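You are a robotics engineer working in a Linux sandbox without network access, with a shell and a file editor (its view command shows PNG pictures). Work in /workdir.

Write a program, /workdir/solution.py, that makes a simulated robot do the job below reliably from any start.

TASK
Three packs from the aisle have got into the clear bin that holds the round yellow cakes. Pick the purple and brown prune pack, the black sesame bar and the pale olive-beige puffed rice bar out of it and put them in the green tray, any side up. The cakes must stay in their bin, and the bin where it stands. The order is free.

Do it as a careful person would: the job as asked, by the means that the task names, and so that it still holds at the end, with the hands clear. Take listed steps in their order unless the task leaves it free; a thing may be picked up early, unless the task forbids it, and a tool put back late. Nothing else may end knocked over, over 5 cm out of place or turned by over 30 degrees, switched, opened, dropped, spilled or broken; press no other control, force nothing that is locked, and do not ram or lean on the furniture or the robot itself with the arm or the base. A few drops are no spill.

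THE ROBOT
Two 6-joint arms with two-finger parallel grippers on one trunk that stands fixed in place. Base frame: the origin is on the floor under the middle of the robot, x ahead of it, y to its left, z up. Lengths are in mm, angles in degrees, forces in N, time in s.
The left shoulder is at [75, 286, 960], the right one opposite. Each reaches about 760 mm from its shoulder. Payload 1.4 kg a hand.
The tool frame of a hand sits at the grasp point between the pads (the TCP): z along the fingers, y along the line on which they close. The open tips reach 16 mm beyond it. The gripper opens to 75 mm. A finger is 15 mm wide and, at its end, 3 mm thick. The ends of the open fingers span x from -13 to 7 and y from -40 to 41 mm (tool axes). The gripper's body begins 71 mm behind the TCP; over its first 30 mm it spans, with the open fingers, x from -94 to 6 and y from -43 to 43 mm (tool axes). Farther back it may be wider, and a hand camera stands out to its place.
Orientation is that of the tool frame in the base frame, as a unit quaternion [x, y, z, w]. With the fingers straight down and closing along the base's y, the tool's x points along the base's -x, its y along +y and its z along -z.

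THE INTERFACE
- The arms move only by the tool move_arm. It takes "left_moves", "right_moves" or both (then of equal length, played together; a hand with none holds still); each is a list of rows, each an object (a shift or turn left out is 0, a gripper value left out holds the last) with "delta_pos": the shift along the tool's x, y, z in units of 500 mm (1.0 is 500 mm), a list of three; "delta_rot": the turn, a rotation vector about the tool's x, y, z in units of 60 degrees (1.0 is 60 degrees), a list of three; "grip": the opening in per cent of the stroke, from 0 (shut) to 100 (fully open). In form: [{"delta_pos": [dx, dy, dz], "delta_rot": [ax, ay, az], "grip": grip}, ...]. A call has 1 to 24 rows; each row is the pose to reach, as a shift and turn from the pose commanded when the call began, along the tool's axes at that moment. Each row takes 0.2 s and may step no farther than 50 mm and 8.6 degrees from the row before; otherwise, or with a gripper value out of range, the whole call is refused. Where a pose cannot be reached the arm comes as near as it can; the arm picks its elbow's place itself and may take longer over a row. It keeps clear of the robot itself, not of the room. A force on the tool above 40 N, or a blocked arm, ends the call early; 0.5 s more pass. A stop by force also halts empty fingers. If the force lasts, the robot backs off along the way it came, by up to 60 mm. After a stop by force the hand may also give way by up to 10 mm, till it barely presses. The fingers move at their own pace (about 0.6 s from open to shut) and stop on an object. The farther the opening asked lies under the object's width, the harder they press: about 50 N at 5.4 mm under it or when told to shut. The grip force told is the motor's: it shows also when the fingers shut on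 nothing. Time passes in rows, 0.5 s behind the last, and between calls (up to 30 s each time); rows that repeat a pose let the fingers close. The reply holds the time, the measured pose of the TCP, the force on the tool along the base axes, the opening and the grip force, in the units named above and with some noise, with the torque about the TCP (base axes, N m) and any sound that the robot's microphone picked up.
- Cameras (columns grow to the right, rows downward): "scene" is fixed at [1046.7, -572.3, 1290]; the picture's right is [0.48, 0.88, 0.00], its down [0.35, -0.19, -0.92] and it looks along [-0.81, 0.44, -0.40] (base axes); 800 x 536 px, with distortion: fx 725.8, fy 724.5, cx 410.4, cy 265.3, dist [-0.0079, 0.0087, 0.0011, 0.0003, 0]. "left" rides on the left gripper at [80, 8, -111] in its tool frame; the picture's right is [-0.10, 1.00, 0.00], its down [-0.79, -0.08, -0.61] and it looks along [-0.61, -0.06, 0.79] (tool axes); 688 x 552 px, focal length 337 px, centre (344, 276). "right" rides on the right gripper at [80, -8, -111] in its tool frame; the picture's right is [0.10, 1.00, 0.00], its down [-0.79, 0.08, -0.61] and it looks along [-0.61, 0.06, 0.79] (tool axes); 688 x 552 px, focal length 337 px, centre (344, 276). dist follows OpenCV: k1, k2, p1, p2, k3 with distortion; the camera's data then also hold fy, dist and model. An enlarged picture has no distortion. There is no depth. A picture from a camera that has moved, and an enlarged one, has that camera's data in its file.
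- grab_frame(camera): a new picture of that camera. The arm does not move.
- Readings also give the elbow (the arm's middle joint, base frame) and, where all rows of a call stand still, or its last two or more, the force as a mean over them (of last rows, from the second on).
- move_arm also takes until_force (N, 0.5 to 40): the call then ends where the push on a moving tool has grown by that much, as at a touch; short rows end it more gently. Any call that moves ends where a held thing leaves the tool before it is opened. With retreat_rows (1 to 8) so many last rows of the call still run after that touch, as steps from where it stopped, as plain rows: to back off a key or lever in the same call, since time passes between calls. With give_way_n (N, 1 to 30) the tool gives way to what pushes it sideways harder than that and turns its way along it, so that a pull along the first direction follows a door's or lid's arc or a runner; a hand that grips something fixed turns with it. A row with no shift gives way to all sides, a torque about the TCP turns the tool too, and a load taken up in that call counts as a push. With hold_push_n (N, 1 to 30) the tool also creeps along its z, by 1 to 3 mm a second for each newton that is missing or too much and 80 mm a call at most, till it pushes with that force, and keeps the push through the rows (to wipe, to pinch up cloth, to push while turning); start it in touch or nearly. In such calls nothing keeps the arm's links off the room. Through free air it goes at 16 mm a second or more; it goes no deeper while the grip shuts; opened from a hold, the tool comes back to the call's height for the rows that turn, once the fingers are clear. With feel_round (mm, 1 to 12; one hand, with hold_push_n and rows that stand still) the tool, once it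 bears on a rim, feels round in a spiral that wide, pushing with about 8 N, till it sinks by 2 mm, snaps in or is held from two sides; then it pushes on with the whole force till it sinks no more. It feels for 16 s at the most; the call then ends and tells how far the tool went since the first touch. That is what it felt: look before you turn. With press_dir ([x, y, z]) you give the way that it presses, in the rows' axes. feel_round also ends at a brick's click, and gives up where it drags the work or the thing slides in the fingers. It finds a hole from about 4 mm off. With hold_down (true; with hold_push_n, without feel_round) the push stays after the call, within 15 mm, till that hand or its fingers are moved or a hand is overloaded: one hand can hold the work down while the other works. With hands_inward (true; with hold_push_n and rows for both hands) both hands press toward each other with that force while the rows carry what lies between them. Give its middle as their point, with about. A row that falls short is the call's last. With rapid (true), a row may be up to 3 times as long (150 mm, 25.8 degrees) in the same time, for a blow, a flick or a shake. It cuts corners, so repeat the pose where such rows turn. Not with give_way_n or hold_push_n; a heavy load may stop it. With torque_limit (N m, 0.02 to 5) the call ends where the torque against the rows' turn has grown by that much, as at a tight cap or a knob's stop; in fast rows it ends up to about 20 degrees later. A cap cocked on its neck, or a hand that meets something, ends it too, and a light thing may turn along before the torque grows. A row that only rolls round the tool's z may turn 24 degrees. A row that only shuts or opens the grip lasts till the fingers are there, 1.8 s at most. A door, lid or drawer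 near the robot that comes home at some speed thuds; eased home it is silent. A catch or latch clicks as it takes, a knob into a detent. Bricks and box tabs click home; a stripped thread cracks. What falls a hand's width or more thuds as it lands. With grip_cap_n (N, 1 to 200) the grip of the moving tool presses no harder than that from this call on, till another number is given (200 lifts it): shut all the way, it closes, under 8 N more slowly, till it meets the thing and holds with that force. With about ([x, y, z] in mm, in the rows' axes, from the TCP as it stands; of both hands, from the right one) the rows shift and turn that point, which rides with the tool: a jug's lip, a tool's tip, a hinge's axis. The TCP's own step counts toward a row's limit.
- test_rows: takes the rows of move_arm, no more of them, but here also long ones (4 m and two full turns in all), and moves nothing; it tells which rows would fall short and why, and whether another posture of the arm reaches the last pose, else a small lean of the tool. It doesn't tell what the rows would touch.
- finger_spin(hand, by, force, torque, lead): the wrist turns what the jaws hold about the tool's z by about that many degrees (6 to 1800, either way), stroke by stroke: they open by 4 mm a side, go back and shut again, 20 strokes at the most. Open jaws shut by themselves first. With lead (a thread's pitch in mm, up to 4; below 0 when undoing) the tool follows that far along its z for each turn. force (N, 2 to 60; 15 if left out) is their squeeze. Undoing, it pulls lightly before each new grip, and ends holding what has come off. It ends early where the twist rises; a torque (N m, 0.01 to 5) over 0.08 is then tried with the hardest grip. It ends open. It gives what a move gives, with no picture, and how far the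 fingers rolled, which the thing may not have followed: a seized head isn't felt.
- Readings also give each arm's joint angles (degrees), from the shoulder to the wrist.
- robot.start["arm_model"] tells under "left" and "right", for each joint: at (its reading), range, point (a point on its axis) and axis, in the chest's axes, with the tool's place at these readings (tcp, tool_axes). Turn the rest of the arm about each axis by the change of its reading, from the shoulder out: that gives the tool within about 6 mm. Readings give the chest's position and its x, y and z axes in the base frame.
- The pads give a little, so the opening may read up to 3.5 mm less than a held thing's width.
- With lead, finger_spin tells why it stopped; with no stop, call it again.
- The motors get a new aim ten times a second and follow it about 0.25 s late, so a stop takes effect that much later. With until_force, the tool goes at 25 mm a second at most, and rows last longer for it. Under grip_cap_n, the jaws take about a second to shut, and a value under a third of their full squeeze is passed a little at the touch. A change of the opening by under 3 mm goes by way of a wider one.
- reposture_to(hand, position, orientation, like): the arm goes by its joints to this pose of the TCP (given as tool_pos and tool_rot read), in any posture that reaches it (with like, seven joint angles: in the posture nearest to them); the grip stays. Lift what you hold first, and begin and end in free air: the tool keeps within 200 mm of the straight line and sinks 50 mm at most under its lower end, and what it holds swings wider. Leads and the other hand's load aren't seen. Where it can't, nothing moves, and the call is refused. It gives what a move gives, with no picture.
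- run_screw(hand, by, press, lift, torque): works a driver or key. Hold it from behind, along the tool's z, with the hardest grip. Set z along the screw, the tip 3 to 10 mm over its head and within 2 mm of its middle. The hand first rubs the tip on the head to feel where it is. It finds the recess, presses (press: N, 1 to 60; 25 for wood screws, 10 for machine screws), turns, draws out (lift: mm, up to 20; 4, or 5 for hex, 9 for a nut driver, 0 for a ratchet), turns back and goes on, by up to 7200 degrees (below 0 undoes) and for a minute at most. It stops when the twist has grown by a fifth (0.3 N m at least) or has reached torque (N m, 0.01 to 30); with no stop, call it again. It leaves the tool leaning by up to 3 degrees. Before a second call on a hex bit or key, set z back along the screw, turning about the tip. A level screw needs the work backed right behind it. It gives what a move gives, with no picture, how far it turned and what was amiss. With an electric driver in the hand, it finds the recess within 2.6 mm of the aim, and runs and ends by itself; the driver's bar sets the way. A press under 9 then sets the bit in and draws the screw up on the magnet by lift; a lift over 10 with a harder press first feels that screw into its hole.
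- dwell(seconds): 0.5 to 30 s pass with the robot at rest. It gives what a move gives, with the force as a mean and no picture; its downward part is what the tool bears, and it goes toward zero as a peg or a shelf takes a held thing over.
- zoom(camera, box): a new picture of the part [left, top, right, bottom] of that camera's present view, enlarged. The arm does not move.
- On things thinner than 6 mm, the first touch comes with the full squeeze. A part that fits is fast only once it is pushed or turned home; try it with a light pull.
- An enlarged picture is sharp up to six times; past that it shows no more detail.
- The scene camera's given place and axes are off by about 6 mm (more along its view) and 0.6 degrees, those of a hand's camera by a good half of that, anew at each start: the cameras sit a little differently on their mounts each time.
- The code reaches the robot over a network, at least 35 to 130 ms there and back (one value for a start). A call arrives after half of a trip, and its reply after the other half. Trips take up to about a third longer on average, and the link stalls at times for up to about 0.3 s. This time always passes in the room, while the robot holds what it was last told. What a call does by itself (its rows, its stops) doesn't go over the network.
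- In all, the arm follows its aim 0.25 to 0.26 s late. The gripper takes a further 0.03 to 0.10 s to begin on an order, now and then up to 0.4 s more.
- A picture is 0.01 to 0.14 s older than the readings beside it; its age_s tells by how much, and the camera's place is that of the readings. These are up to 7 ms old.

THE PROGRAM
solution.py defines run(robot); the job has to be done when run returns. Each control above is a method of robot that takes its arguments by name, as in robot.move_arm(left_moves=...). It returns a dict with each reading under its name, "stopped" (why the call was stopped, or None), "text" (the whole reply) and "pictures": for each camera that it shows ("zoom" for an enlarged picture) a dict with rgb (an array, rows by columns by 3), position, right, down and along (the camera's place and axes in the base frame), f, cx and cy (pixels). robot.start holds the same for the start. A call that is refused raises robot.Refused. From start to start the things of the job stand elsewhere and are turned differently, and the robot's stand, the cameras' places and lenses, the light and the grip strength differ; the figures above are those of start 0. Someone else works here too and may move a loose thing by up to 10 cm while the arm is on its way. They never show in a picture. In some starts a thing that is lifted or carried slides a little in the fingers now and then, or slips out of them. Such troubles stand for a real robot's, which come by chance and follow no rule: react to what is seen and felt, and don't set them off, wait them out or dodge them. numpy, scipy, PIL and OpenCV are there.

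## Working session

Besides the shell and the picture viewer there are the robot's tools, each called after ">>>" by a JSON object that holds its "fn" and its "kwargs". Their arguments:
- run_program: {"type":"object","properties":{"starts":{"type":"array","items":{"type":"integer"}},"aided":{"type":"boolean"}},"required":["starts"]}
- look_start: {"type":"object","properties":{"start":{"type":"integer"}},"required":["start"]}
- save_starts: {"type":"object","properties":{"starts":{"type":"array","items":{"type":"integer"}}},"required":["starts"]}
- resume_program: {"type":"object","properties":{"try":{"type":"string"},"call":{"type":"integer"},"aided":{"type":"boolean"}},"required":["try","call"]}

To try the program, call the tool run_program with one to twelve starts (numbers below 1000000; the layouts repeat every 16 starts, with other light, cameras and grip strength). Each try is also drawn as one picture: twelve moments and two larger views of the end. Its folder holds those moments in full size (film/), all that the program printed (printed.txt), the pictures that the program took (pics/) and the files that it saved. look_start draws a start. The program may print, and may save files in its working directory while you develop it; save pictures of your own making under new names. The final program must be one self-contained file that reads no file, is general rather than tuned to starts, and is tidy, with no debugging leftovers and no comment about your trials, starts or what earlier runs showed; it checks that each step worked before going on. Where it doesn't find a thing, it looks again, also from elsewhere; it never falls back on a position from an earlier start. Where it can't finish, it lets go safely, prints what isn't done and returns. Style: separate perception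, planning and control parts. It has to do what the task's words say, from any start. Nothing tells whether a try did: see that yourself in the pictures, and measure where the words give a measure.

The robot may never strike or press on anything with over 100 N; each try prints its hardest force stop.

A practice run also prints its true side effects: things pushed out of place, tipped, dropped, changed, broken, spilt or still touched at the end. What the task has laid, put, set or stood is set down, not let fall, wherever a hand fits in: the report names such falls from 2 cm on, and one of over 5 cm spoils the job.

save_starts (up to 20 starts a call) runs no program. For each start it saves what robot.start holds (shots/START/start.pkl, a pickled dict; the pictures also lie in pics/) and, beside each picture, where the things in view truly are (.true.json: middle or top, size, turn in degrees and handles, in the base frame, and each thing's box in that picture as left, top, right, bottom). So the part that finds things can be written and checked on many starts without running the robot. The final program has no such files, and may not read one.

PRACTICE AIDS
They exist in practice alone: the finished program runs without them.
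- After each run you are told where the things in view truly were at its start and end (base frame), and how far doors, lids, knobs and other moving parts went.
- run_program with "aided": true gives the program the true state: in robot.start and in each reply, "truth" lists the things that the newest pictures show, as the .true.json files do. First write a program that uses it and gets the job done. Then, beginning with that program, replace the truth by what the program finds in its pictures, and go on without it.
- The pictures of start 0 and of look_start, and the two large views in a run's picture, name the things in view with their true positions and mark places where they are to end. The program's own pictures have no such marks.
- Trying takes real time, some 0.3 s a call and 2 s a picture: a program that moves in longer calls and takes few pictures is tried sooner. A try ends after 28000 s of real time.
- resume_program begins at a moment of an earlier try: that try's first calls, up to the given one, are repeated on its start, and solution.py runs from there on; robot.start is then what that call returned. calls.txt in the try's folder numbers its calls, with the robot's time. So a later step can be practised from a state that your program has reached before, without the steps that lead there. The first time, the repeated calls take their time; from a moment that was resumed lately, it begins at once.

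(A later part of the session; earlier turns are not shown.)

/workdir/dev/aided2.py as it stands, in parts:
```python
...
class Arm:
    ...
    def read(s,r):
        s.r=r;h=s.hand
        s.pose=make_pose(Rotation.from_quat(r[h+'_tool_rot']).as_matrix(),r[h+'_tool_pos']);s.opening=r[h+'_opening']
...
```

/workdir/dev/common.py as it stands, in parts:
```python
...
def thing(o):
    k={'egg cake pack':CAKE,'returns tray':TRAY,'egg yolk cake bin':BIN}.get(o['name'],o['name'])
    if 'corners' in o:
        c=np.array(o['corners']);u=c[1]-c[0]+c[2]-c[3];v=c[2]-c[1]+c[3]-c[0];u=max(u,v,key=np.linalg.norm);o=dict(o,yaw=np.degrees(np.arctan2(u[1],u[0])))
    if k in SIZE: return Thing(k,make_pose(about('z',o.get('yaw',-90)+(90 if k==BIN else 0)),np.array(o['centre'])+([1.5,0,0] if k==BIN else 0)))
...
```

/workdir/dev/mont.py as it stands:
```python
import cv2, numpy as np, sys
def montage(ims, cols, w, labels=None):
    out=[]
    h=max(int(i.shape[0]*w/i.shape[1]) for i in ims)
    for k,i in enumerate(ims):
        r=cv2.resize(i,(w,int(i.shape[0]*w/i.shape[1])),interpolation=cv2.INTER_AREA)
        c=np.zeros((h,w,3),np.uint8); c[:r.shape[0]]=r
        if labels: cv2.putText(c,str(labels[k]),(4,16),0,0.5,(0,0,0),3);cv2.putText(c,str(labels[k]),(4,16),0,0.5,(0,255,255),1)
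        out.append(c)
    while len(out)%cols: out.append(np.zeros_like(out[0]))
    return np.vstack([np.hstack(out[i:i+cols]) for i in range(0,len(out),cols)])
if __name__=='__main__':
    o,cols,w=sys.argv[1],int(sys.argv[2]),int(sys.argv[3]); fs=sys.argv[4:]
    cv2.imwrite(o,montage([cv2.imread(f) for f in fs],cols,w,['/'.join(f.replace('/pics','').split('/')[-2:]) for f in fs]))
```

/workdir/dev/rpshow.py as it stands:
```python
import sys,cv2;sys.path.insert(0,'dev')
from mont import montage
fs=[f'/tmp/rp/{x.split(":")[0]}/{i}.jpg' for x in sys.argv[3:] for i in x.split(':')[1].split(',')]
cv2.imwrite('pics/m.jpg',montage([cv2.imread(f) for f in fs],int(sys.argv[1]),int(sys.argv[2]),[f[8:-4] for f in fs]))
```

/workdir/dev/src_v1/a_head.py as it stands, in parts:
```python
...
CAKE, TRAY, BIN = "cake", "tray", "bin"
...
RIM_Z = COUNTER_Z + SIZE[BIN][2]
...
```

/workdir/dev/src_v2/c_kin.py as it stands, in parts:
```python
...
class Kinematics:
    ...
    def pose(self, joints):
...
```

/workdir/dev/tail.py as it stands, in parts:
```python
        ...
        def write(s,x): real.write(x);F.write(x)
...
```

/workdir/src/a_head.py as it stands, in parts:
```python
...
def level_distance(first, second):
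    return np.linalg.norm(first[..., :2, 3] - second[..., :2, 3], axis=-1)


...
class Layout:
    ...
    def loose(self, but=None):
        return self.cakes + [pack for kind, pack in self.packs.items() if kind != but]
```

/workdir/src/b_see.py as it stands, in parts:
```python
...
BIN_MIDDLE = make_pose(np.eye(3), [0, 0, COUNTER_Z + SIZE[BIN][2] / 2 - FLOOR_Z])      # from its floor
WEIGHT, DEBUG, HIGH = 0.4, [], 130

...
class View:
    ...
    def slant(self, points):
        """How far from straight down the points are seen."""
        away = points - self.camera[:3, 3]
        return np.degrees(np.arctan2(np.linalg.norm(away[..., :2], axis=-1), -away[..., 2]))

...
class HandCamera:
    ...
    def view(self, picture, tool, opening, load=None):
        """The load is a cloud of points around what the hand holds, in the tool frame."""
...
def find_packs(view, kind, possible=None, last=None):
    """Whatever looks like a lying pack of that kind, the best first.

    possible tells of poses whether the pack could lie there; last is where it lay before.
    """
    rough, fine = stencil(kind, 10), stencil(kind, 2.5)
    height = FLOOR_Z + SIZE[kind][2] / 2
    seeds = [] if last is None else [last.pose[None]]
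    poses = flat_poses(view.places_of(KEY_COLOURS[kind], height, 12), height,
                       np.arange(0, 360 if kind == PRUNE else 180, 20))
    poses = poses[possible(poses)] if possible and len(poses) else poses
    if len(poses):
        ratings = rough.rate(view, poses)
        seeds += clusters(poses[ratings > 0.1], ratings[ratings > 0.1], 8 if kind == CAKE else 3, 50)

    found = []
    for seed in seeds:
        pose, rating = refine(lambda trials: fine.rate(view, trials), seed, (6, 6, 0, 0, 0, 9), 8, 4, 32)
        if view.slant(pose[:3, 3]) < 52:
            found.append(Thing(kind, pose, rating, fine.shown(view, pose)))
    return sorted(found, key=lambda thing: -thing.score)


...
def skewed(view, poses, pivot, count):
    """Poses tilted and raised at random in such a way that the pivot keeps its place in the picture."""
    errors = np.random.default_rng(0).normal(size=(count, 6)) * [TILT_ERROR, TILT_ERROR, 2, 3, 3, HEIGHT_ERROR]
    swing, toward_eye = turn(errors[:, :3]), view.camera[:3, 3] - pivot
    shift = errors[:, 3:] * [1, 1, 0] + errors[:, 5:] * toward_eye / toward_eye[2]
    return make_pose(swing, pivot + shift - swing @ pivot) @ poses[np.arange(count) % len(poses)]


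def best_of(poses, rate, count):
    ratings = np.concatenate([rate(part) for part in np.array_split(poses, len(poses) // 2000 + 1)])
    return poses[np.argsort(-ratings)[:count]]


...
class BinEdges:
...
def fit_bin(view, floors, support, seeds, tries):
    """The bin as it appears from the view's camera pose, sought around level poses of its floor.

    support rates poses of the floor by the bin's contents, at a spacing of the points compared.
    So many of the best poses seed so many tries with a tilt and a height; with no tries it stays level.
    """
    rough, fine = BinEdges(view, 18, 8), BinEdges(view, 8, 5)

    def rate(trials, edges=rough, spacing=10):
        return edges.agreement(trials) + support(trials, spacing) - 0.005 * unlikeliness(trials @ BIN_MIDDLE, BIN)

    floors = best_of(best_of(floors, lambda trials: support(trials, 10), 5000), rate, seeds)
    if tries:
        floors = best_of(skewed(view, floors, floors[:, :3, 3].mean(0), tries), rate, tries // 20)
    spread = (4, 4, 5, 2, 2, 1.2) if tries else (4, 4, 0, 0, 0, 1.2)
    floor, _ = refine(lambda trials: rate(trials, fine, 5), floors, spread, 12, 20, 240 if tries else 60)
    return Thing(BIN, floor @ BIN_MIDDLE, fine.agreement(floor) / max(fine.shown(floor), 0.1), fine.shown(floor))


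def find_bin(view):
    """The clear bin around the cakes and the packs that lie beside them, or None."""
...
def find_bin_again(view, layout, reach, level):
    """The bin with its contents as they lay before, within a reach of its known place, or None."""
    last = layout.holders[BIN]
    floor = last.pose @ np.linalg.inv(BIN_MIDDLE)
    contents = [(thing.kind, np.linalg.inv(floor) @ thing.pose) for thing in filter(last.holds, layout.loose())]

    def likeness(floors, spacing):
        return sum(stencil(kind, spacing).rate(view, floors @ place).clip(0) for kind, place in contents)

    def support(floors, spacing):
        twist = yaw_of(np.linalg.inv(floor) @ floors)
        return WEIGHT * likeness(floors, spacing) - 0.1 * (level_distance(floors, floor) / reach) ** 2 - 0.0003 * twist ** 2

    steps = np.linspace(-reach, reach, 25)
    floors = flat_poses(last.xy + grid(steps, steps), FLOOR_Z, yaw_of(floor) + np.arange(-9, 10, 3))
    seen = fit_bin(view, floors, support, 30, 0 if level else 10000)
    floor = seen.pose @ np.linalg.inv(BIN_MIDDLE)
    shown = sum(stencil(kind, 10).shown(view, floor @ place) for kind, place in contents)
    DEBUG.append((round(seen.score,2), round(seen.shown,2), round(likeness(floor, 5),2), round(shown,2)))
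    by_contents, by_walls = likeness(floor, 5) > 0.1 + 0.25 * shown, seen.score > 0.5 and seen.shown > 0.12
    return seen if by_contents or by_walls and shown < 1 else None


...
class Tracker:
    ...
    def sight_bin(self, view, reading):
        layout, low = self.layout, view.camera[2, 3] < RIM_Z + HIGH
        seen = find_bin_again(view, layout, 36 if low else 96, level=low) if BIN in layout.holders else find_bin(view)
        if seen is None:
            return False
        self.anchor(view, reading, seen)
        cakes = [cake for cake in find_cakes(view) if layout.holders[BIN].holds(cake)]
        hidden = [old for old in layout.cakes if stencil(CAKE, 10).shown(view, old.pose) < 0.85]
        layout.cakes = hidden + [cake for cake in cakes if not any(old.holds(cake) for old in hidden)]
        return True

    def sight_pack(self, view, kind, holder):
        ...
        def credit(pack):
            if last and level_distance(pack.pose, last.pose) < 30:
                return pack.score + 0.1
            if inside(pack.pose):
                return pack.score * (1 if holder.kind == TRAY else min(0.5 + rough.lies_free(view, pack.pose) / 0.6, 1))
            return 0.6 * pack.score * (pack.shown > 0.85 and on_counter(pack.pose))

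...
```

View /workdir/pics/m.jpg

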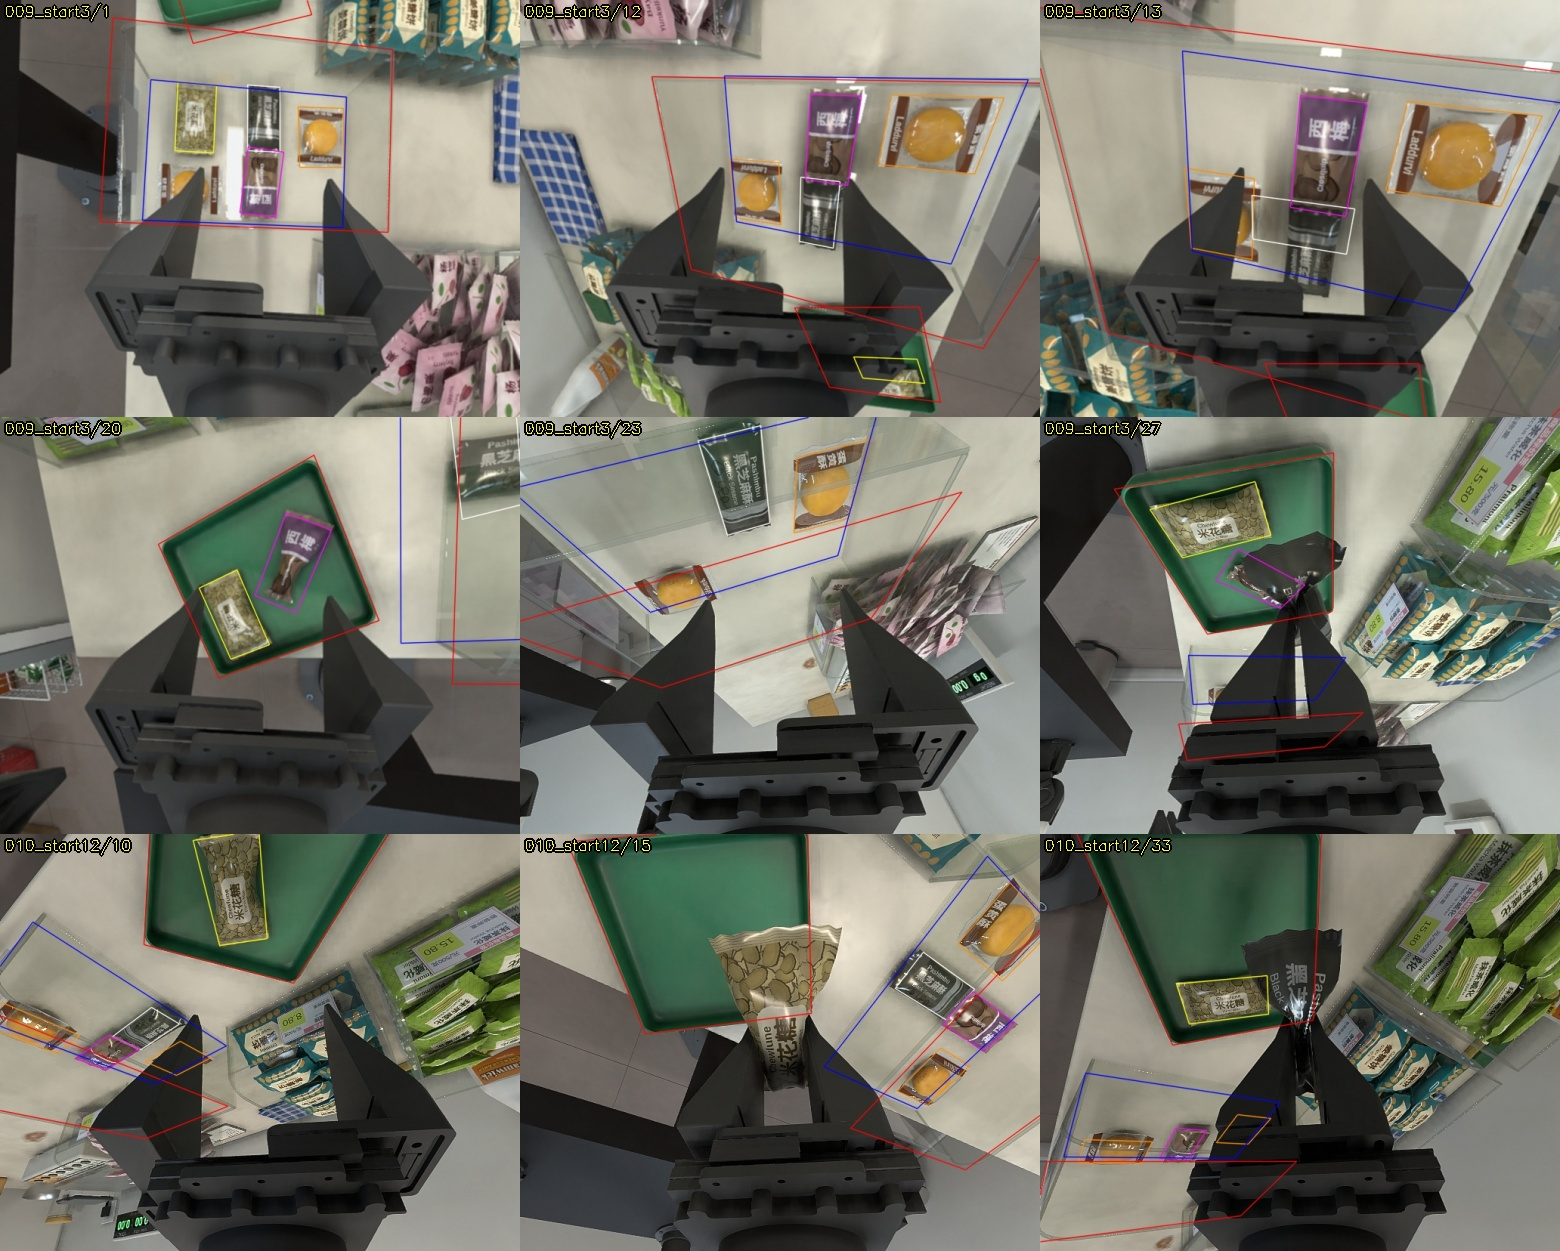

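```bash
cd /workdir && python3 - <<'P'
s=open('src/b_see.py').read()
s=s.replace('''    contents = [(thing.kind, np.linalg.inv(floor) @ thing.pose) for thing in filter(last.holds, layout.loose())]
''','''    contents = [(thing.kind, np.linalg.inv(floor) @ thing.pose) for thing in filter(last.holds, layout.loose())
                if view.slant(thing.pose[:3, 3]) < 55]
''')
s=s.replace('''        return WEIGHT * likeness(floors, spacing) - 0.1 * (level_distance(floors, floor) / reach) ** 2 - 0.0003 * twist ** 2
''','''        return ((LOWW if reach < 40 else WEIGHT if spacing < 10 else COARSE) * likeness(floors, spacing)
                - 0.1 * (level_distance(floors, floor) / reach) ** 2 - 0.0003 * twist ** 2)
''')
s=s.replace("WEIGHT, DEBUG, HIGH = 0.4, [], 130","WEIGHT, COARSE, LOWW, DEBUG, HIGH = 0.1, 0.15, 0.4, [], 130")
s=s.replace('''            if last and level_distance(pack.pose, last.pose) < 30:
                return pack.score + 0.1''','''            if last and level_distance(pack.pose, last.pose) < 30 and abs(pack.pose[:, 0] @ last.pose[:, 0]) > 0.9:
                return pack.score + 0.12''')
open('src/b_see.py','w').write(s)
P
export OMP_NUM_THREADS=1 OPENBLAS_NUM_THREADS=1; R=009_start0,009_start3,010_start1,010_start2,010_start12,010_start6; python3 dev/replay.py $R; for s in "WEIGHT=0.05;COARSE=0.08;LOWW=0.15" "WEIGHT=0.2;COARSE=0.2" "HIGH=70"; do echo $s; SET=$s python3 dev/replay.py $R | grep -E "^(puf|ses|pru).* bin|^bin"; done
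```

```text
009_start0 cpu 21
009_start3 2 l bin z1006  UNSIGHTED corr[0 0 0][0 0 0] puf 0.74/1.00 E[1 4]0 | ses 0.71/1.00 E[1 3]2 | pru 0.60/1.00 E[6 6]-5 [[0.42, 0.67, 0.97, 4.0]]
009_start3 6 l bin z859   corr[14 3 -18][3 2 -1] puf 0.45/1.00 E[6 -5]1 | ses 0.57/0.92 E[-5 12]-1 | pru 0.73/1.00 E[0 -4]-0 [[0.62, 0.27, 0.98, 2.0]]
009_start3 7 l bin z818   corr[14 3 -18][3 2 -1] puf 0.45/1.00 E[6 -5]1 | ses 0.57/0.92 E[-5 12]-1 | pru 0.73/1.00 E[0 -4]-0 []
009_start3 13 r bin z916   corr[2 -12 2][1 -2 -2] ses 0.49/0.86 E[25 -9]-13 | pru 0.77/1.00 E[-6 5]-1 [[0.63, 0.5, 1.94, 2.92]]
009_start3 14 r bin z865   corr[5 -9 2][1 -2 -1] ses 0.49/0.86 E[25 -9]-13 | pru 0.76/1.00 E[-5 5]0 [[0.67, 0.31, 1.74, 2.49]]
009_start3 15 r bin z874   corr[7 -11 2][1 -2 -1] ses 0.49/0.86 E[25 -9]-13 | pru 0.76/1.00 E[-5 5]0 [[0.67, 0.31, 1.88, 2.66]]
009_start3 16 r bin z830   corr[7 -11 2][1 -2 -1] ses 0.49/0.86 E[25 -9]-13 | pru 0.75/1.00 E[-6 1]-1 []
009_start3 cpu 18
010_start1 cpu 16
010_start2 cpu 10
010_start12 6 r tray z989 H  corr[13 -18 -5][-5 1 3] bin 0.63/0.17 E[-26 3]-0 [[0.63, 0.17, 0.24, 0.48]]
010_start12 7 r tray z928 H  corr[10 -18 -5][-5 1 3] bin 0.63/0.17 E[-26 3]-0 []
010_start12 8 r tray z881 H  corr[9 -17 -5][-5 1 3] bin 0.63/0.17 E[-26 3]-0 []
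010_start12 9 r tray z995   corr[9 -14 -6][-5 1 3] puf 0.73/1.00 E[-1 -1]1 | bin 0.76/0.12 E[-27 3]-0 [[0.76, 0.12, 0.01, 0.17]]
010_start12 21 r bin z899   corr[18 -3 -19][-3 5 4] ses 0.70/1.00 E[2 1]-1 | pru 0.50/0.77 E[1 13]1 [[0.56, 0.38, 1.37, 2.29]]
010_start12 22 r bin z851   corr[13 -7 -19][-3 5 3] ses 0.70/1.00 E[4 -3]6 | pru 0.50/0.77 E[1 13]1 [[0.3, 0.21, 1.35, 2.0]]
010_start12 23 r bin z858   corr[10 -3 -19][-3 5 4] ses 0.72/1.00 E[3 -0]-0 | pru 0.50/0.77 E[1 13]1 [[0.33, 0.24, 1.25, 2.1]]
010_start12 24 r bin z809   corr[10 -3 -19][-3 5 4] ses 0.67/1.00 E[6 2]8 | pru 0.50/0.77 E[1 13]1 []
010_start12 31 l tray z870  UNSIGHTED corr[1 -12 5][2 -1 -0] puf 0.68/0.91 E[2 -1]1 | ses 0.54/1.00 E[0 -0]-1 | bin 0.67/0.31 E[-14 -4]-1 []
010_start12 42 r bin z874   corr[21 -1 -1][-3 3 4] pru 0.76/1.00 E[0 12]1 [[0.67, 0.17, 1.59, 2.1]]
010_start12 cpu 20
010_start6 30 r bin z995   corr[0 -0 -1][-5 -1 0] puf 0.65/1.00 E[1 -4]-4 | pru 0.66/1.00 E[-13 3]7 [[0.67, 0.27, 1.4, 2.96]]
010_start6 44 r bin z852   corr[-3 11 20][3 -3 1] pru 0.67/1.00 E[10 8]0 [[0.18, 0.28, 1.49, 1.95]]
010_start6 cpu 27
puffed rice bar bin 51 mm [3 5 8] deg [1 3 4]
puffed rice bar tray 77 mm [2 4 6] deg [1 2 5]
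sesame bar bin 66 mm [3 10 27] deg [1 6 13]
sesame bar tray 68 mm [2 5 7] deg [2 5 6]
prune pack bin 91 mm [4 10 13] deg [1 3 5]
prune pack tray 30 mm [5 7 10] deg [3 5 9]
bin tray 124 mm [4 10 27] deg [1 2 2]
WEIGHT=0.05;COARSE=0.08;LOWW=0.15
puffed rice bar bin 51 mm [2 8 13] deg [1 3 4]
sesame bar bin 66 mm [3 10 13] deg [1 3 24]
prune pack bin 91 mm [3 8 12] deg [0 2 4]
bin tray 124 mm [3 10 46] deg [1 2 3]
WEIGHT=0.2;COARSE=0.2
puffed rice bar bin 51 mm [3 11 25] deg [1 3 6]
sesame bar bin 66 mm [3 9 32] deg [1 4 89]
prune pack bin 91 mm [4 11 15] deg [0 2 5]
bin tray 124 mm [4 11 27] deg [1 1 2]
HIGH=70
puffed rice bar bin 51 mm [2 7 8] deg [1 6 6]
sesame bar bin 66 mm [2 6 12] deg [1 2 23]
prune pack bin 91 mm [4 7 10] deg [1 2 3]
bin tray 124 mm [4 9 27] deg [0 1 2]
```

```bash
cd /workdir && export OMP_NUM_THREADS=1 OPENBLAS_NUM_THREADS=1; R=009_start0,009_start3,010_start1,010_start2,010_start12,010_start6; SET="HIGH=0;WEIGHT=0.07;COARSE=0.15" python3 dev/replay.py $R v > /tmp/o.txt; tail -7 /tmp/o.txt; grep " bin z" /tmp/o.txt | grep -E "start3|start6|start12" | sed -E 's/ [0-9.]+\/[0-9.]+ E/ /g' | cut -c5-; python3 dev/rpshow.py 3 520 009_start3:2,13 010_start12:6,9 010_start6:30,44
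```

```text
puffed rice bar bin 51 mm [2 5 9] deg [1 2 3]
puffed rice bar tray 77 mm [2 4 6] deg [1 2 5]
sesame bar bin 66 mm [2 6 33] deg [1 3 88]
sesame bar tray 68 mm [2 5 7] deg [2 5 6]
prune pack bin 91 mm [4 8 12] deg [0 2 3]
prune pack tray 30 mm [5 7 10] deg [3 5 9]
bin tray 124 mm [4 9 27] deg [0 1 2]
start3 1 r bin z1066   corr[0 0 5][3 5 0] puf [1 4]0 | ses [1 3]2 | pru [6 6]-5 []
start3 2 l bin z1006  UNSIGHTED corr[0 0 0][0 0 0] puf [1 4]0 | ses [1 3]2 | pru [6 6]-5 [[0.41, 0.67, 1.04, 4.0]]
start3 3 l bin z993   corr[0 -0 -15][4 2 0] puf [-2 -1]1 | ses [-2 -5]2 | pru [0 -3]-0 [[0.69, 0.66, 2.02, 4.0]]
start3 4 l bin z986   corr[8 6 -17][3 2 -1] puf [-1 -1]-3 | ses [-2 -5]2 | pru [1 -4]-0 [[0.66, 0.41, 2.63, 3.3]]
start3 5 l bin z905   corr[17 13 -17][1 4 -3] puf [6 4]-1 | ses [1 0]1 | pru [1 -4]-0 [[0.55, 0.38, 2.47, 4.12]]
start3 6 l bin z864   corr[19 6 -13][2 4 -1] puf [8 -5]2 | ses [-0 11]-1 | pru [1 -4]-0 [[0.7, 0.28, 1.06, 2.0]]
start3 7 l bin z823   corr[19 6 -13][2 4 -1] puf [8 -5]2 | ses [-0 11]-1 | pru [1 -4]-0 []
start3 12 r bin z1003   corr[10 -11 1][2 -0 -1] ses [2 0]3 | pru [0 7]0 [[0.75, 0.62, 1.69, 2.82]]
start3 13 r bin z913   corr[17 -12 -1][1 1 -2] ses [16 -30]-89 | pru [2 3]-1 [[0.72, 0.5, 1.76, 2.94]]
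start3 14 r bin z861   corr[17 -11 -2][2 1 -2] ses [16 -30]-89 | pru [1 2]-0 [[0.78, 0.33, 2.11, 2.62]]
start3 15 r bin z873   corr[18 -11 1][0 1 -2] ses [14 -28]-86 | pru [1 5]0 [[0.83, 0.32, 2.47, 2.97]]
start3 16 r bin z829   corr[18 -11 1][0 1 -2] ses [14 -28]-86 | pru [1 4]0 []
start3 21 l bin z978   corr[20 18 -25][7 6 -0] ses [1 -2]-0 [[0.73, 0.57, 1.88, 2.96]]
start3 22 l bin z994   corr[28 15 -14][6 5 -1] ses [1 -1]-0 [[0.72, 0.61, 2.38, 2.96]]
start3 23 l bin z994   corr[17 17 -22][4 4 -1] ses [-0 -3]0 [[0.68, 0.64, 2.06, 2.89]]
start3 24 l bin z909   corr[22 17 -19][3 5 -1] ses [2 -4]1 [[0.69, 0.45, 1.37, 1.94]]
start3 25 l bin z863   corr[19 18 -19][3 5 -2] ses [2 -4]-3 [[0.79, 0.35, 0.75, 1.0]]
start3 26 l bin z831   corr[19 18 -19][3 5 -2] ses [2 -3]-3 []
start3 31 r bin z1067   corr[28 -12 4][4 4 -1]  [[0.75, 0.79, 0.94, 1.62]]
start12 1 r bin z1059   corr[0 0 -0][-2 4 -0] puf [2 1]-2 | ses [3 -2]-0 | pru [3 2]-0 []
start12 2 r bin z1008   corr[-1 1 3][-3 5 1] puf [1 -2]0 | ses [1 -1]-0 | pru [3 2]-0 [[0.62, 0.53, 3.31, 4.37]]
start12 3 r bin z922   corr[-6 -2 3][-2 3 1] puf [-1 -0]-0 | ses [3 -2]1 | pru [3 2]-0 [[0.74, 0.3, 3.18, 3.83]]
start12 4 r bin z877   corr[-9 -2 2][-2 2 0] puf [-2 -1]1 | ses [2 0]0 | pru [3 2]-0 [[0.71, 0.2, 1.73, 2.82]]
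start12 5 r bin z832   corr[-9 -2 2][-2 2 0] puf [-3 0]-1 | ses [2 0]0 | pru [3 2]-0 []
start12 19 r bin z984   corr[0 -4 -19][-4 5 2] ses [1 -2]0 | pru [1 1]0 [[0.76, 0.54, 2.32, 3.0]]
start12 20 r bin z916   corr[8 -5 -4][-2 3 3] ses [2 1]-0 | pru [1 1]0 [[0.79, 0.4, 1.61, 2.36]]
start12 21 r bin z918   corr[15 -5 -1][-2 3 3] ses [2 1]-1 | pru [3 4]0 [[0.85, 0.43, 1.66, 2.41]]
start12 22 r bin z863   corr[10 -7 -7][-3 4 3] ses [2 0]-1 | pru [3 4]0 [[0.82, 0.23, 1.47, 1.98]]
start12 23 r bin z871   corr[8 -3 -6][-3 3 3] ses [1 0]-0 | pru [3 4]0 [[0.8, 0.29, 1.53, 2.05]]
start12 24 r bin z823   corr[8 -3 -6][-3 3 3] ses [0 4]-1 | pru [3 4]0 []
start12 37 r bin z998   corr[14 -7 -2][-2 1 2] pru [-2 8]-1 [[0.74, 0.62, 2.17, 3.0]]
start12 38 r bin z920   corr[18 -5 2][-2 2 3] pru [-3 6]0 [[0.72, 0.47, 1.75, 2.34]]
start12 39 r bin z870   corr[32 -4 0][-1 5 3] pru [8 9]-1 [[0.9, 0.32, 0.89, 2.04]]
start12 40 r bin z1005   corr[27 -9 -3][-2 4 3] pru [2 8]0 [[0.82, 0.53, 2.21, 2.98]]
start12 41 r bin z915   corr[23 -8 -0][-1 3 4] pru [1 7]1 [[0.74, 0.29, 1.97, 2.58]]
start12 42 r bin z875   corr[21 -1 1][-3 3 4] pru [1 12]0 [[0.67, 0.17, 1.54, 2.15]]
start12 43 r bin z831   corr[21 -1 1][-3 3 4] pru [-1 8]-0 []
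start12 48 r bin z1048   corr[23 -4 -3][0 3 3]  [[0.84, 0.57, 0.69, 1.02]]
start6 1 r bin z1080   corr[0 0 19][-1 -5 0] puf [1 1]-1 | ses [-0 -1]-1 | pru [0 2]-0 []
start6 2 l bin z1056   corr[8 -1 -4][2 -1 -3] puf [1 1]-1 | ses [-1 -2]-0 | pru [0 2]-0 [[0.69, 0.41, 1.67, 2.65]]
start6 3 r bin z1033   corr[4 1 34][1 -9 0] puf [-0 -0]0 | ses [1 -1]-1 | pru [0 2]-0 [[0.61, 0.62, 3.1, 4.11]]
start6 4 r bin z998   corr[2 0 6][1 -1 1] puf [1 -1]0 | ses [2 -2]0 | pru [3 2]-1 [[0.64, 0.59, 3.06, 4.1]]
start6 5 r bin z1022   corr[7 2 21][1 -5 1] puf [2 -0]-1 | ses [2 -1]-1 | pru [4 4]-1 [[0.68, 0.69, 3.2, 4.18]]
start6 6 r bin z918   corr[2 0 14][2 -4 1] puf [0 0]-1 | ses [4 -0]1 | pru [4 2]-0 [[0.69, 0.51, 2.6, 3.55]]
start6 7 r bin z919   corr[9 5 32][3 -9 1] puf [-1 2]-2 | ses [2 0]0 | pru [2 5]-1 [[0.74, 0.53, 2.23, 3.3]]
start6 8 r bin z894   corr[-1 2 10][2 -4 1] puf [0 1]-2 | ses [4 0]1 | pru [4 5]1 [[0.61, 0.41, 2.5, 3.31]]
start6 9 r bin z901   corr[-3 -0 12][2 -5 1] puf [-0 1]-2 | ses [2 -1]-1 | pru [2 2]-1 [[0.63, 0.47, 2.53, 3.54]]
start6 10 r bin z870   corr[-5 -1 10][1 -5 1] puf [-0 2]-2 | ses [2 1]1 | pru [2 2]-1 [[0.63, 0.31, 2.19, 3.1]]
start6 11 r bin z869   corr[-8 2 10][2 -6 1] puf [-2 2]-2 | ses [1 1]0 | pru [2 2]-1 [[0.68, 0.33, 2.21, 3.06]]
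start6 12 r bin z859   corr[-7 3 8][2 -5 1] puf [-1 2]-2 | ses [1 1]0 | pru [2 2]-1 [[0.7, 0.26, 2.46, 3.26]]
start6 13 r bin z828   corr[-7 3 8][2 -5 1] puf [-1 2]-2 | ses [-3 5]-1 | pru [2 2]-1 []
start6 30 r bin z1000   corr[0 0 4][-2 -0 0] puf [-3 -4]-5 | pru [-16 3]-3 [[0.67, 0.28, 1.17, 3.05]]
start6 31 r bin z999   corr[0 -0 9][1 -7 0] puf [-15 4]-0 | pru [-11 3]-1 [[0.65, 0.43, 1.78, 3.3]]
start6 32 l bin z1006   corr[30 1 3][0 -3 -3] puf [-0 -1]3 | pru [2 -2]1 [[0.7, 0.51, 1.82, 3.86]]
start6 33 l bin z915   corr[29 -4 4][1 -3 -4] puf [-2 -2]3 | pru [2 -2]1 [[0.69, 0.39, 0.65, 1.0]]
start6 34 l bin z871   corr[29 -4 2][1 -2 -4] puf [-1 -2]-0 | pru [2 -2]1 [[0.7, 0.33, 0.47, 1.0]]
start6 35 l bin z826   corr[29 -4 2][1 -2 -4] puf [-1 -2]-0 | pru [2 -2]1 []
start6 40 r bin z1020   corr[11 19 18][3 -4 2] pru [1 4]-1 [[0.82, 0.61, 1.38, 2.0]]
start6 41 r bin z911   corr[5 19 6][3 -3 2] pru [3 4]-1 [[0.74, 0.45, 1.9, 2.4]]
start6 42 r bin z904   corr[5 12 6][7 -4 2] pru [4 9]-2 [[0.59, 0.46, 1.73, 2.39]]
start6 43 r bin z873   corr[4 18 5][3 -3 2] pru [3 3]-1 [[0.74, 0.31, 1.55, 2.17]]
start6 44 r bin z838   corr[4 18 5][3 -3 2] pru [4 5]-0 []
start6 49 r bin z1071   corr[7 17 17][-0 -5 3]  [[0.73, 0.76, 1.05, 1.46]]
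```

View /workdir/pics/m.jpg

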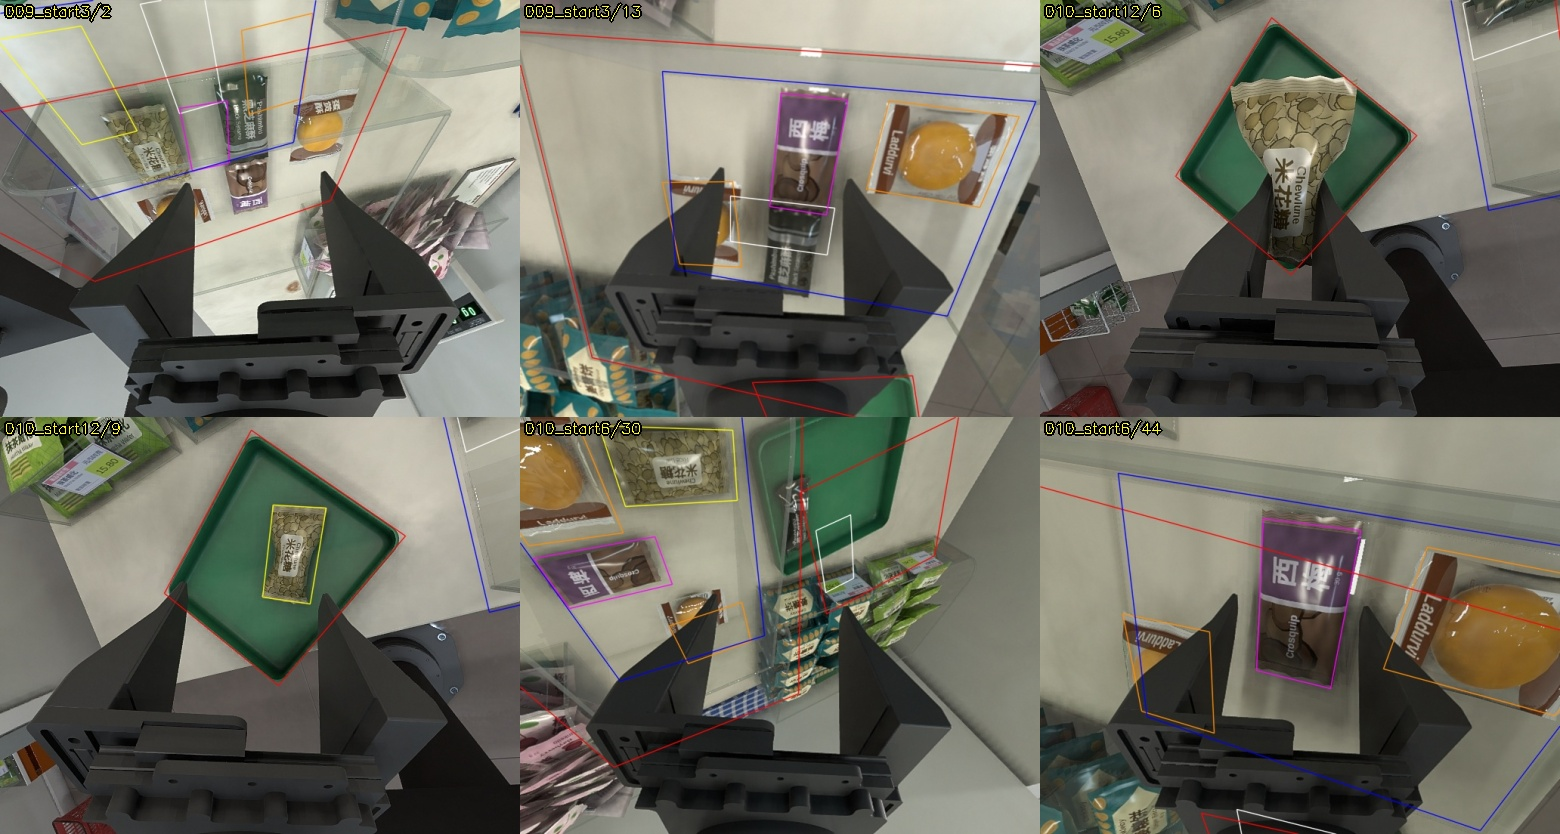

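```bash
cd /workdir && python3 - <<'P'
s=open('src/b_see.py').read()
s=s.replace('''        if view.slant(pose[:3, 3]) < 52:
            found''','''        if view.slant(pose[:3, 3]) < (58 if last else 52):
            found''')
s=s.replace('''    if tries:
        floors = best_of(skewed(view, floors, floors[:, :3, 3].mean(0), tries), rate, tries // 20)
''','''    for count in (tries, 3000, 3000) if tries else ():
        trials = skewed(view, floors[:seeds], floors[:seeds, :3, 3].mean(0), count)
        floors = best_of(np.concatenate([floors, trials]), rate, tries // 15)
''')
s=s.replace('''        layout, low = self.layout, view.camera[2, 3] < RIM_Z + HIGH
        seen = find_bin_again(view, layout, 36 if low else 96, level=low) if BIN in layout.holders else find_bin(view)
''','''        layout = self.layout
        seen = find_bin_again(view, layout, 108, level=False) if BIN in layout.holders else find_bin(view)
''')
s=s.replace('''        return ((LOWW if reach < 40 else WEIGHT if spacing < 10 else COARSE) * likeness(floors, spacing)
                - 0.1 * (level_distance(floors, floor) / reach) ** 2 - 0.0003 * twist ** 2)
''','''        return ((WEIGHT if spacing < 10 else COARSE) * likeness(floors, spacing)
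                - PRI * (level_distance(floors, floor) / reach) ** 2 - 0.0003 * twist ** 2)
''')
s=s.replace("0 if level else 10000","0 if level else 6000")
s=s.replace("WEIGHT, COARSE, LOWW, DEBUG, HIGH = 0.1, 0.15, 0.4, [], 130","WEIGHT, COARSE, PRI, DEBUG = 0.08, 0.16, 0.06, []")
open('src/b_see.py','w').write(s)
P
export OMP_NUM_THREADS=1 OPENBLAS_NUM_THREADS=1; R=009_start0,009_start3,010_start1,010_start2,010_start12,010_start6; python3 dev/replay.py $R;  for s in "COARSE=0.3" ; do echo $s; SET=$s python3 dev/replay.py $R ; done
```

```text
009_start0 cpu 26
009_start3 6 l bin z865   corr[-2 36 -13][1 5 -0] puf 0.49/1.00 E[8 -3]2 | ses 0.58/0.94 E[-0 12]-0 | pru 0.74/1.00 E[-0 -5]0 [[0.68, 0.28, 1.03, 1.98]]
009_start3 7 l bin z823   corr[-2 36 -13][1 5 -0] puf 0.49/1.00 E[8 -3]2 | ses 0.58/0.94 E[-0 12]-0 | pru 0.74/1.00 E[-0 -5]0 []
009_start3 13 r bin z914   corr[16 -12 0][1 1 -2] ses 0.55/0.81 E[-1 -10]-21 | pru 0.77/1.00 E[1 3]-0 [[0.7, 0.5, 1.92, 2.97]]
009_start3 14 r bin z862   corr[17 -10 -1][1 1 -2] ses 0.55/0.81 E[-1 -10]-21 | pru 0.75/1.00 E[1 4]0 [[0.81, 0.33, 1.8, 2.48]]
009_start3 15 r bin z873   corr[17 -11 1][1 1 -2] ses 0.55/0.81 E[-1 -10]-21 | pru 0.76/1.00 E[1 5]-0 [[0.83, 0.32, 2.01, 2.63]]
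009_start3 16 r bin z829   corr[17 -11 1][1 1 -2] ses 0.55/0.81 E[-1 -10]-21 | pru 0.75/1.00 E[1 4]-1 []
009_start3 cpu 23
010_start1 7 r tray z995 H  corr[16 -16 -7][-3 1 -1] bin 0.76/0.55 E[-23 0]-0 [[0.0, 0.0, 0.0, 0.0]]
010_start1 8 r tray z926 H  corr[10 -15 -6][-4 -2 -1] bin 0.76/0.55 E[-23 0]-0 []
010_start1 9 r tray z885 H  corr[13 -13 -6][-4 -0 -1] bin 0.76/0.55 E[-23 0]-0 []
010_start1 10 r tray z991   corr[19 -13 -8][-4 2 -0] puf 0.77/1.00 E[1 0]0 | bin 0.76/0.55 E[-22 0]-0 [[0.0, 0.0, 0.0, 0.0]]
010_start1 cpu 21
010_start2 cpu 14
010_start12 31 l tray z870  UNSIGHTED corr[1 -12 5][2 -1 -0] puf 0.68/0.91 E[2 -1]1 | ses 0.54/1.00 E[0 -0]-1 | bin 0.67/0.31 E[-14 -4]-1 []
010_start12 39 r bin z899   corr[0 -0 30][-5 3 0] pru 0.71/1.00 E[28 12]-2 [[0.76, 0.37, 0.95, 2.24]]
010_start12 44 r tray z989 H  corr[13 -25 -13][-2 -0 3] puf 0.72/0.97 E[-2 1]2 | ses 0.56/1.00 E[-0 3]6 | bin 0.76/0.37 E[-34 17]-4 []
010_start12 45 r tray z906 H  corr[14 -26 -14][-3 -2 3] puf 0.72/0.97 E[-2 1]2 | ses 0.56/1.00 E[-0 3]6 | bin 0.76/0.37 E[-34 17]-4 []
010_start12 46 r tray z874 H  corr[11 -22 -12][-3 -1 3] puf 0.72/0.97 E[-2 1]2 | ses 0.47/0.91 E[2 3]3 | bin 0.76/0.37 E[-34 17]-4 []
010_start12 47 r tray z994   corr[13 -20 -13][-4 -0 2] puf 0.72/0.97 E[-1 2]2 | ses 0.52/1.00 E[3 3]4 | pru 0.56/1.00 E[-0 7]-4 | bin 0.76/0.37 E[-34 17]-4 [[0.0, 0.0, 0.0, 0.0]]
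010_start12 49 l tray z1060   corr[3 -4 -2][1 -0 0] puf 0.78/1.00 E[1 0]-1 | ses 0.55/1.00 E[1 1]0 | pru 0.51/0.83 E[-1 4]-1 | bin 0.85/0.18 E[-36 2]0 [[0.85, 0.18, 0.0, 0.38]]
010_start12 cpu 28
010_start6 cpu 35
puffed rice bar bin 51 mm [2 4 9] deg [1 6 6]
puffed rice bar tray 77 mm [2 4 6] deg [1 2 5]
sesame bar bin 66 mm [2 9 12] deg [1 3 21]
sesame bar tray 68 mm [2 5 7] deg [2 5 6]
prune pack bin 91 mm [5 8 10] deg [1 2 2]
prune pack tray 30 mm [5 7 10] deg [3 5 9]
bin tray 124 mm [4 13 38] deg [0 1 4]
COARSE=0.3
009_start0 cpu 28
009_start3 6 l bin z862   corr[8 -7 -16][1 4 -0] puf 0.47/1.00 E[5 -4]1 | ses 0.58/0.94 E[-4 13]-1 | pru 0.75/1.00 E[-0 0]2 [[0.7, 0.27, 1.06, 2.0]]
009_start3 7 l bin z820   corr[8 -7 -16][1 4 -0] puf 0.47/1.00 E[5 -4]1 | ses 0.58/0.94 E[-4 13]-1 | pru 0.75/1.00 E[-0 0]2 []
009_start3 cpu 24
010_start1 7 r tray z995 H  corr[16 -16 -7][-3 1 -1] bin 0.76/0.55 E[-23 0]-0 [[0.0, 0.0, 0.0, 0.0]]
010_start1 8 r tray z926 H  corr[10 -15 -6][-4 -2 -1] bin 0.76/0.55 E[-23 0]-0 []
010_start1 9 r tray z885 H  corr[13 -13 -6][-4 -0 -1] bin 0.76/0.55 E[-23 0]-0 []
010_start1 10 r tray z991   corr[19 -13 -8][-4 2 -0] puf 0.77/1.00 E[1 0]0 | bin 0.76/0.55 E[-22 0]-0 [[0.0, 0.0, 0.0, 0.0]]
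010_start1 cpu 24
010_start2 cpu 15
010_start12 31 l tray z870  UNSIGHTED corr[1 -12 5][2 -1 -0] puf 0.68/0.91 E[2 -1]1 | ses 0.54/1.00 E[0 -0]-1 | bin 0.66/0.32 E[-14 -4]-1 []
010_start12 cpu 35
010_start6 cpu 42
puffed rice bar bin 51 mm [2 4 6] deg [1 2 3]
puffed rice bar tray 77 mm [2 4 6] deg [1 2 5]
sesame bar bin 66 mm [2 6 12] deg [1 2 15]
sesame bar tray 68 mm [2 5 7] deg [2 5 6]
prune pack bin 91 mm [4 7 9] deg [1 2 2]
prune pack tray 30 mm [5 7 10] deg [3 5 9]
bin tray 124 mm [4 9 23] deg [0 1 2]
```

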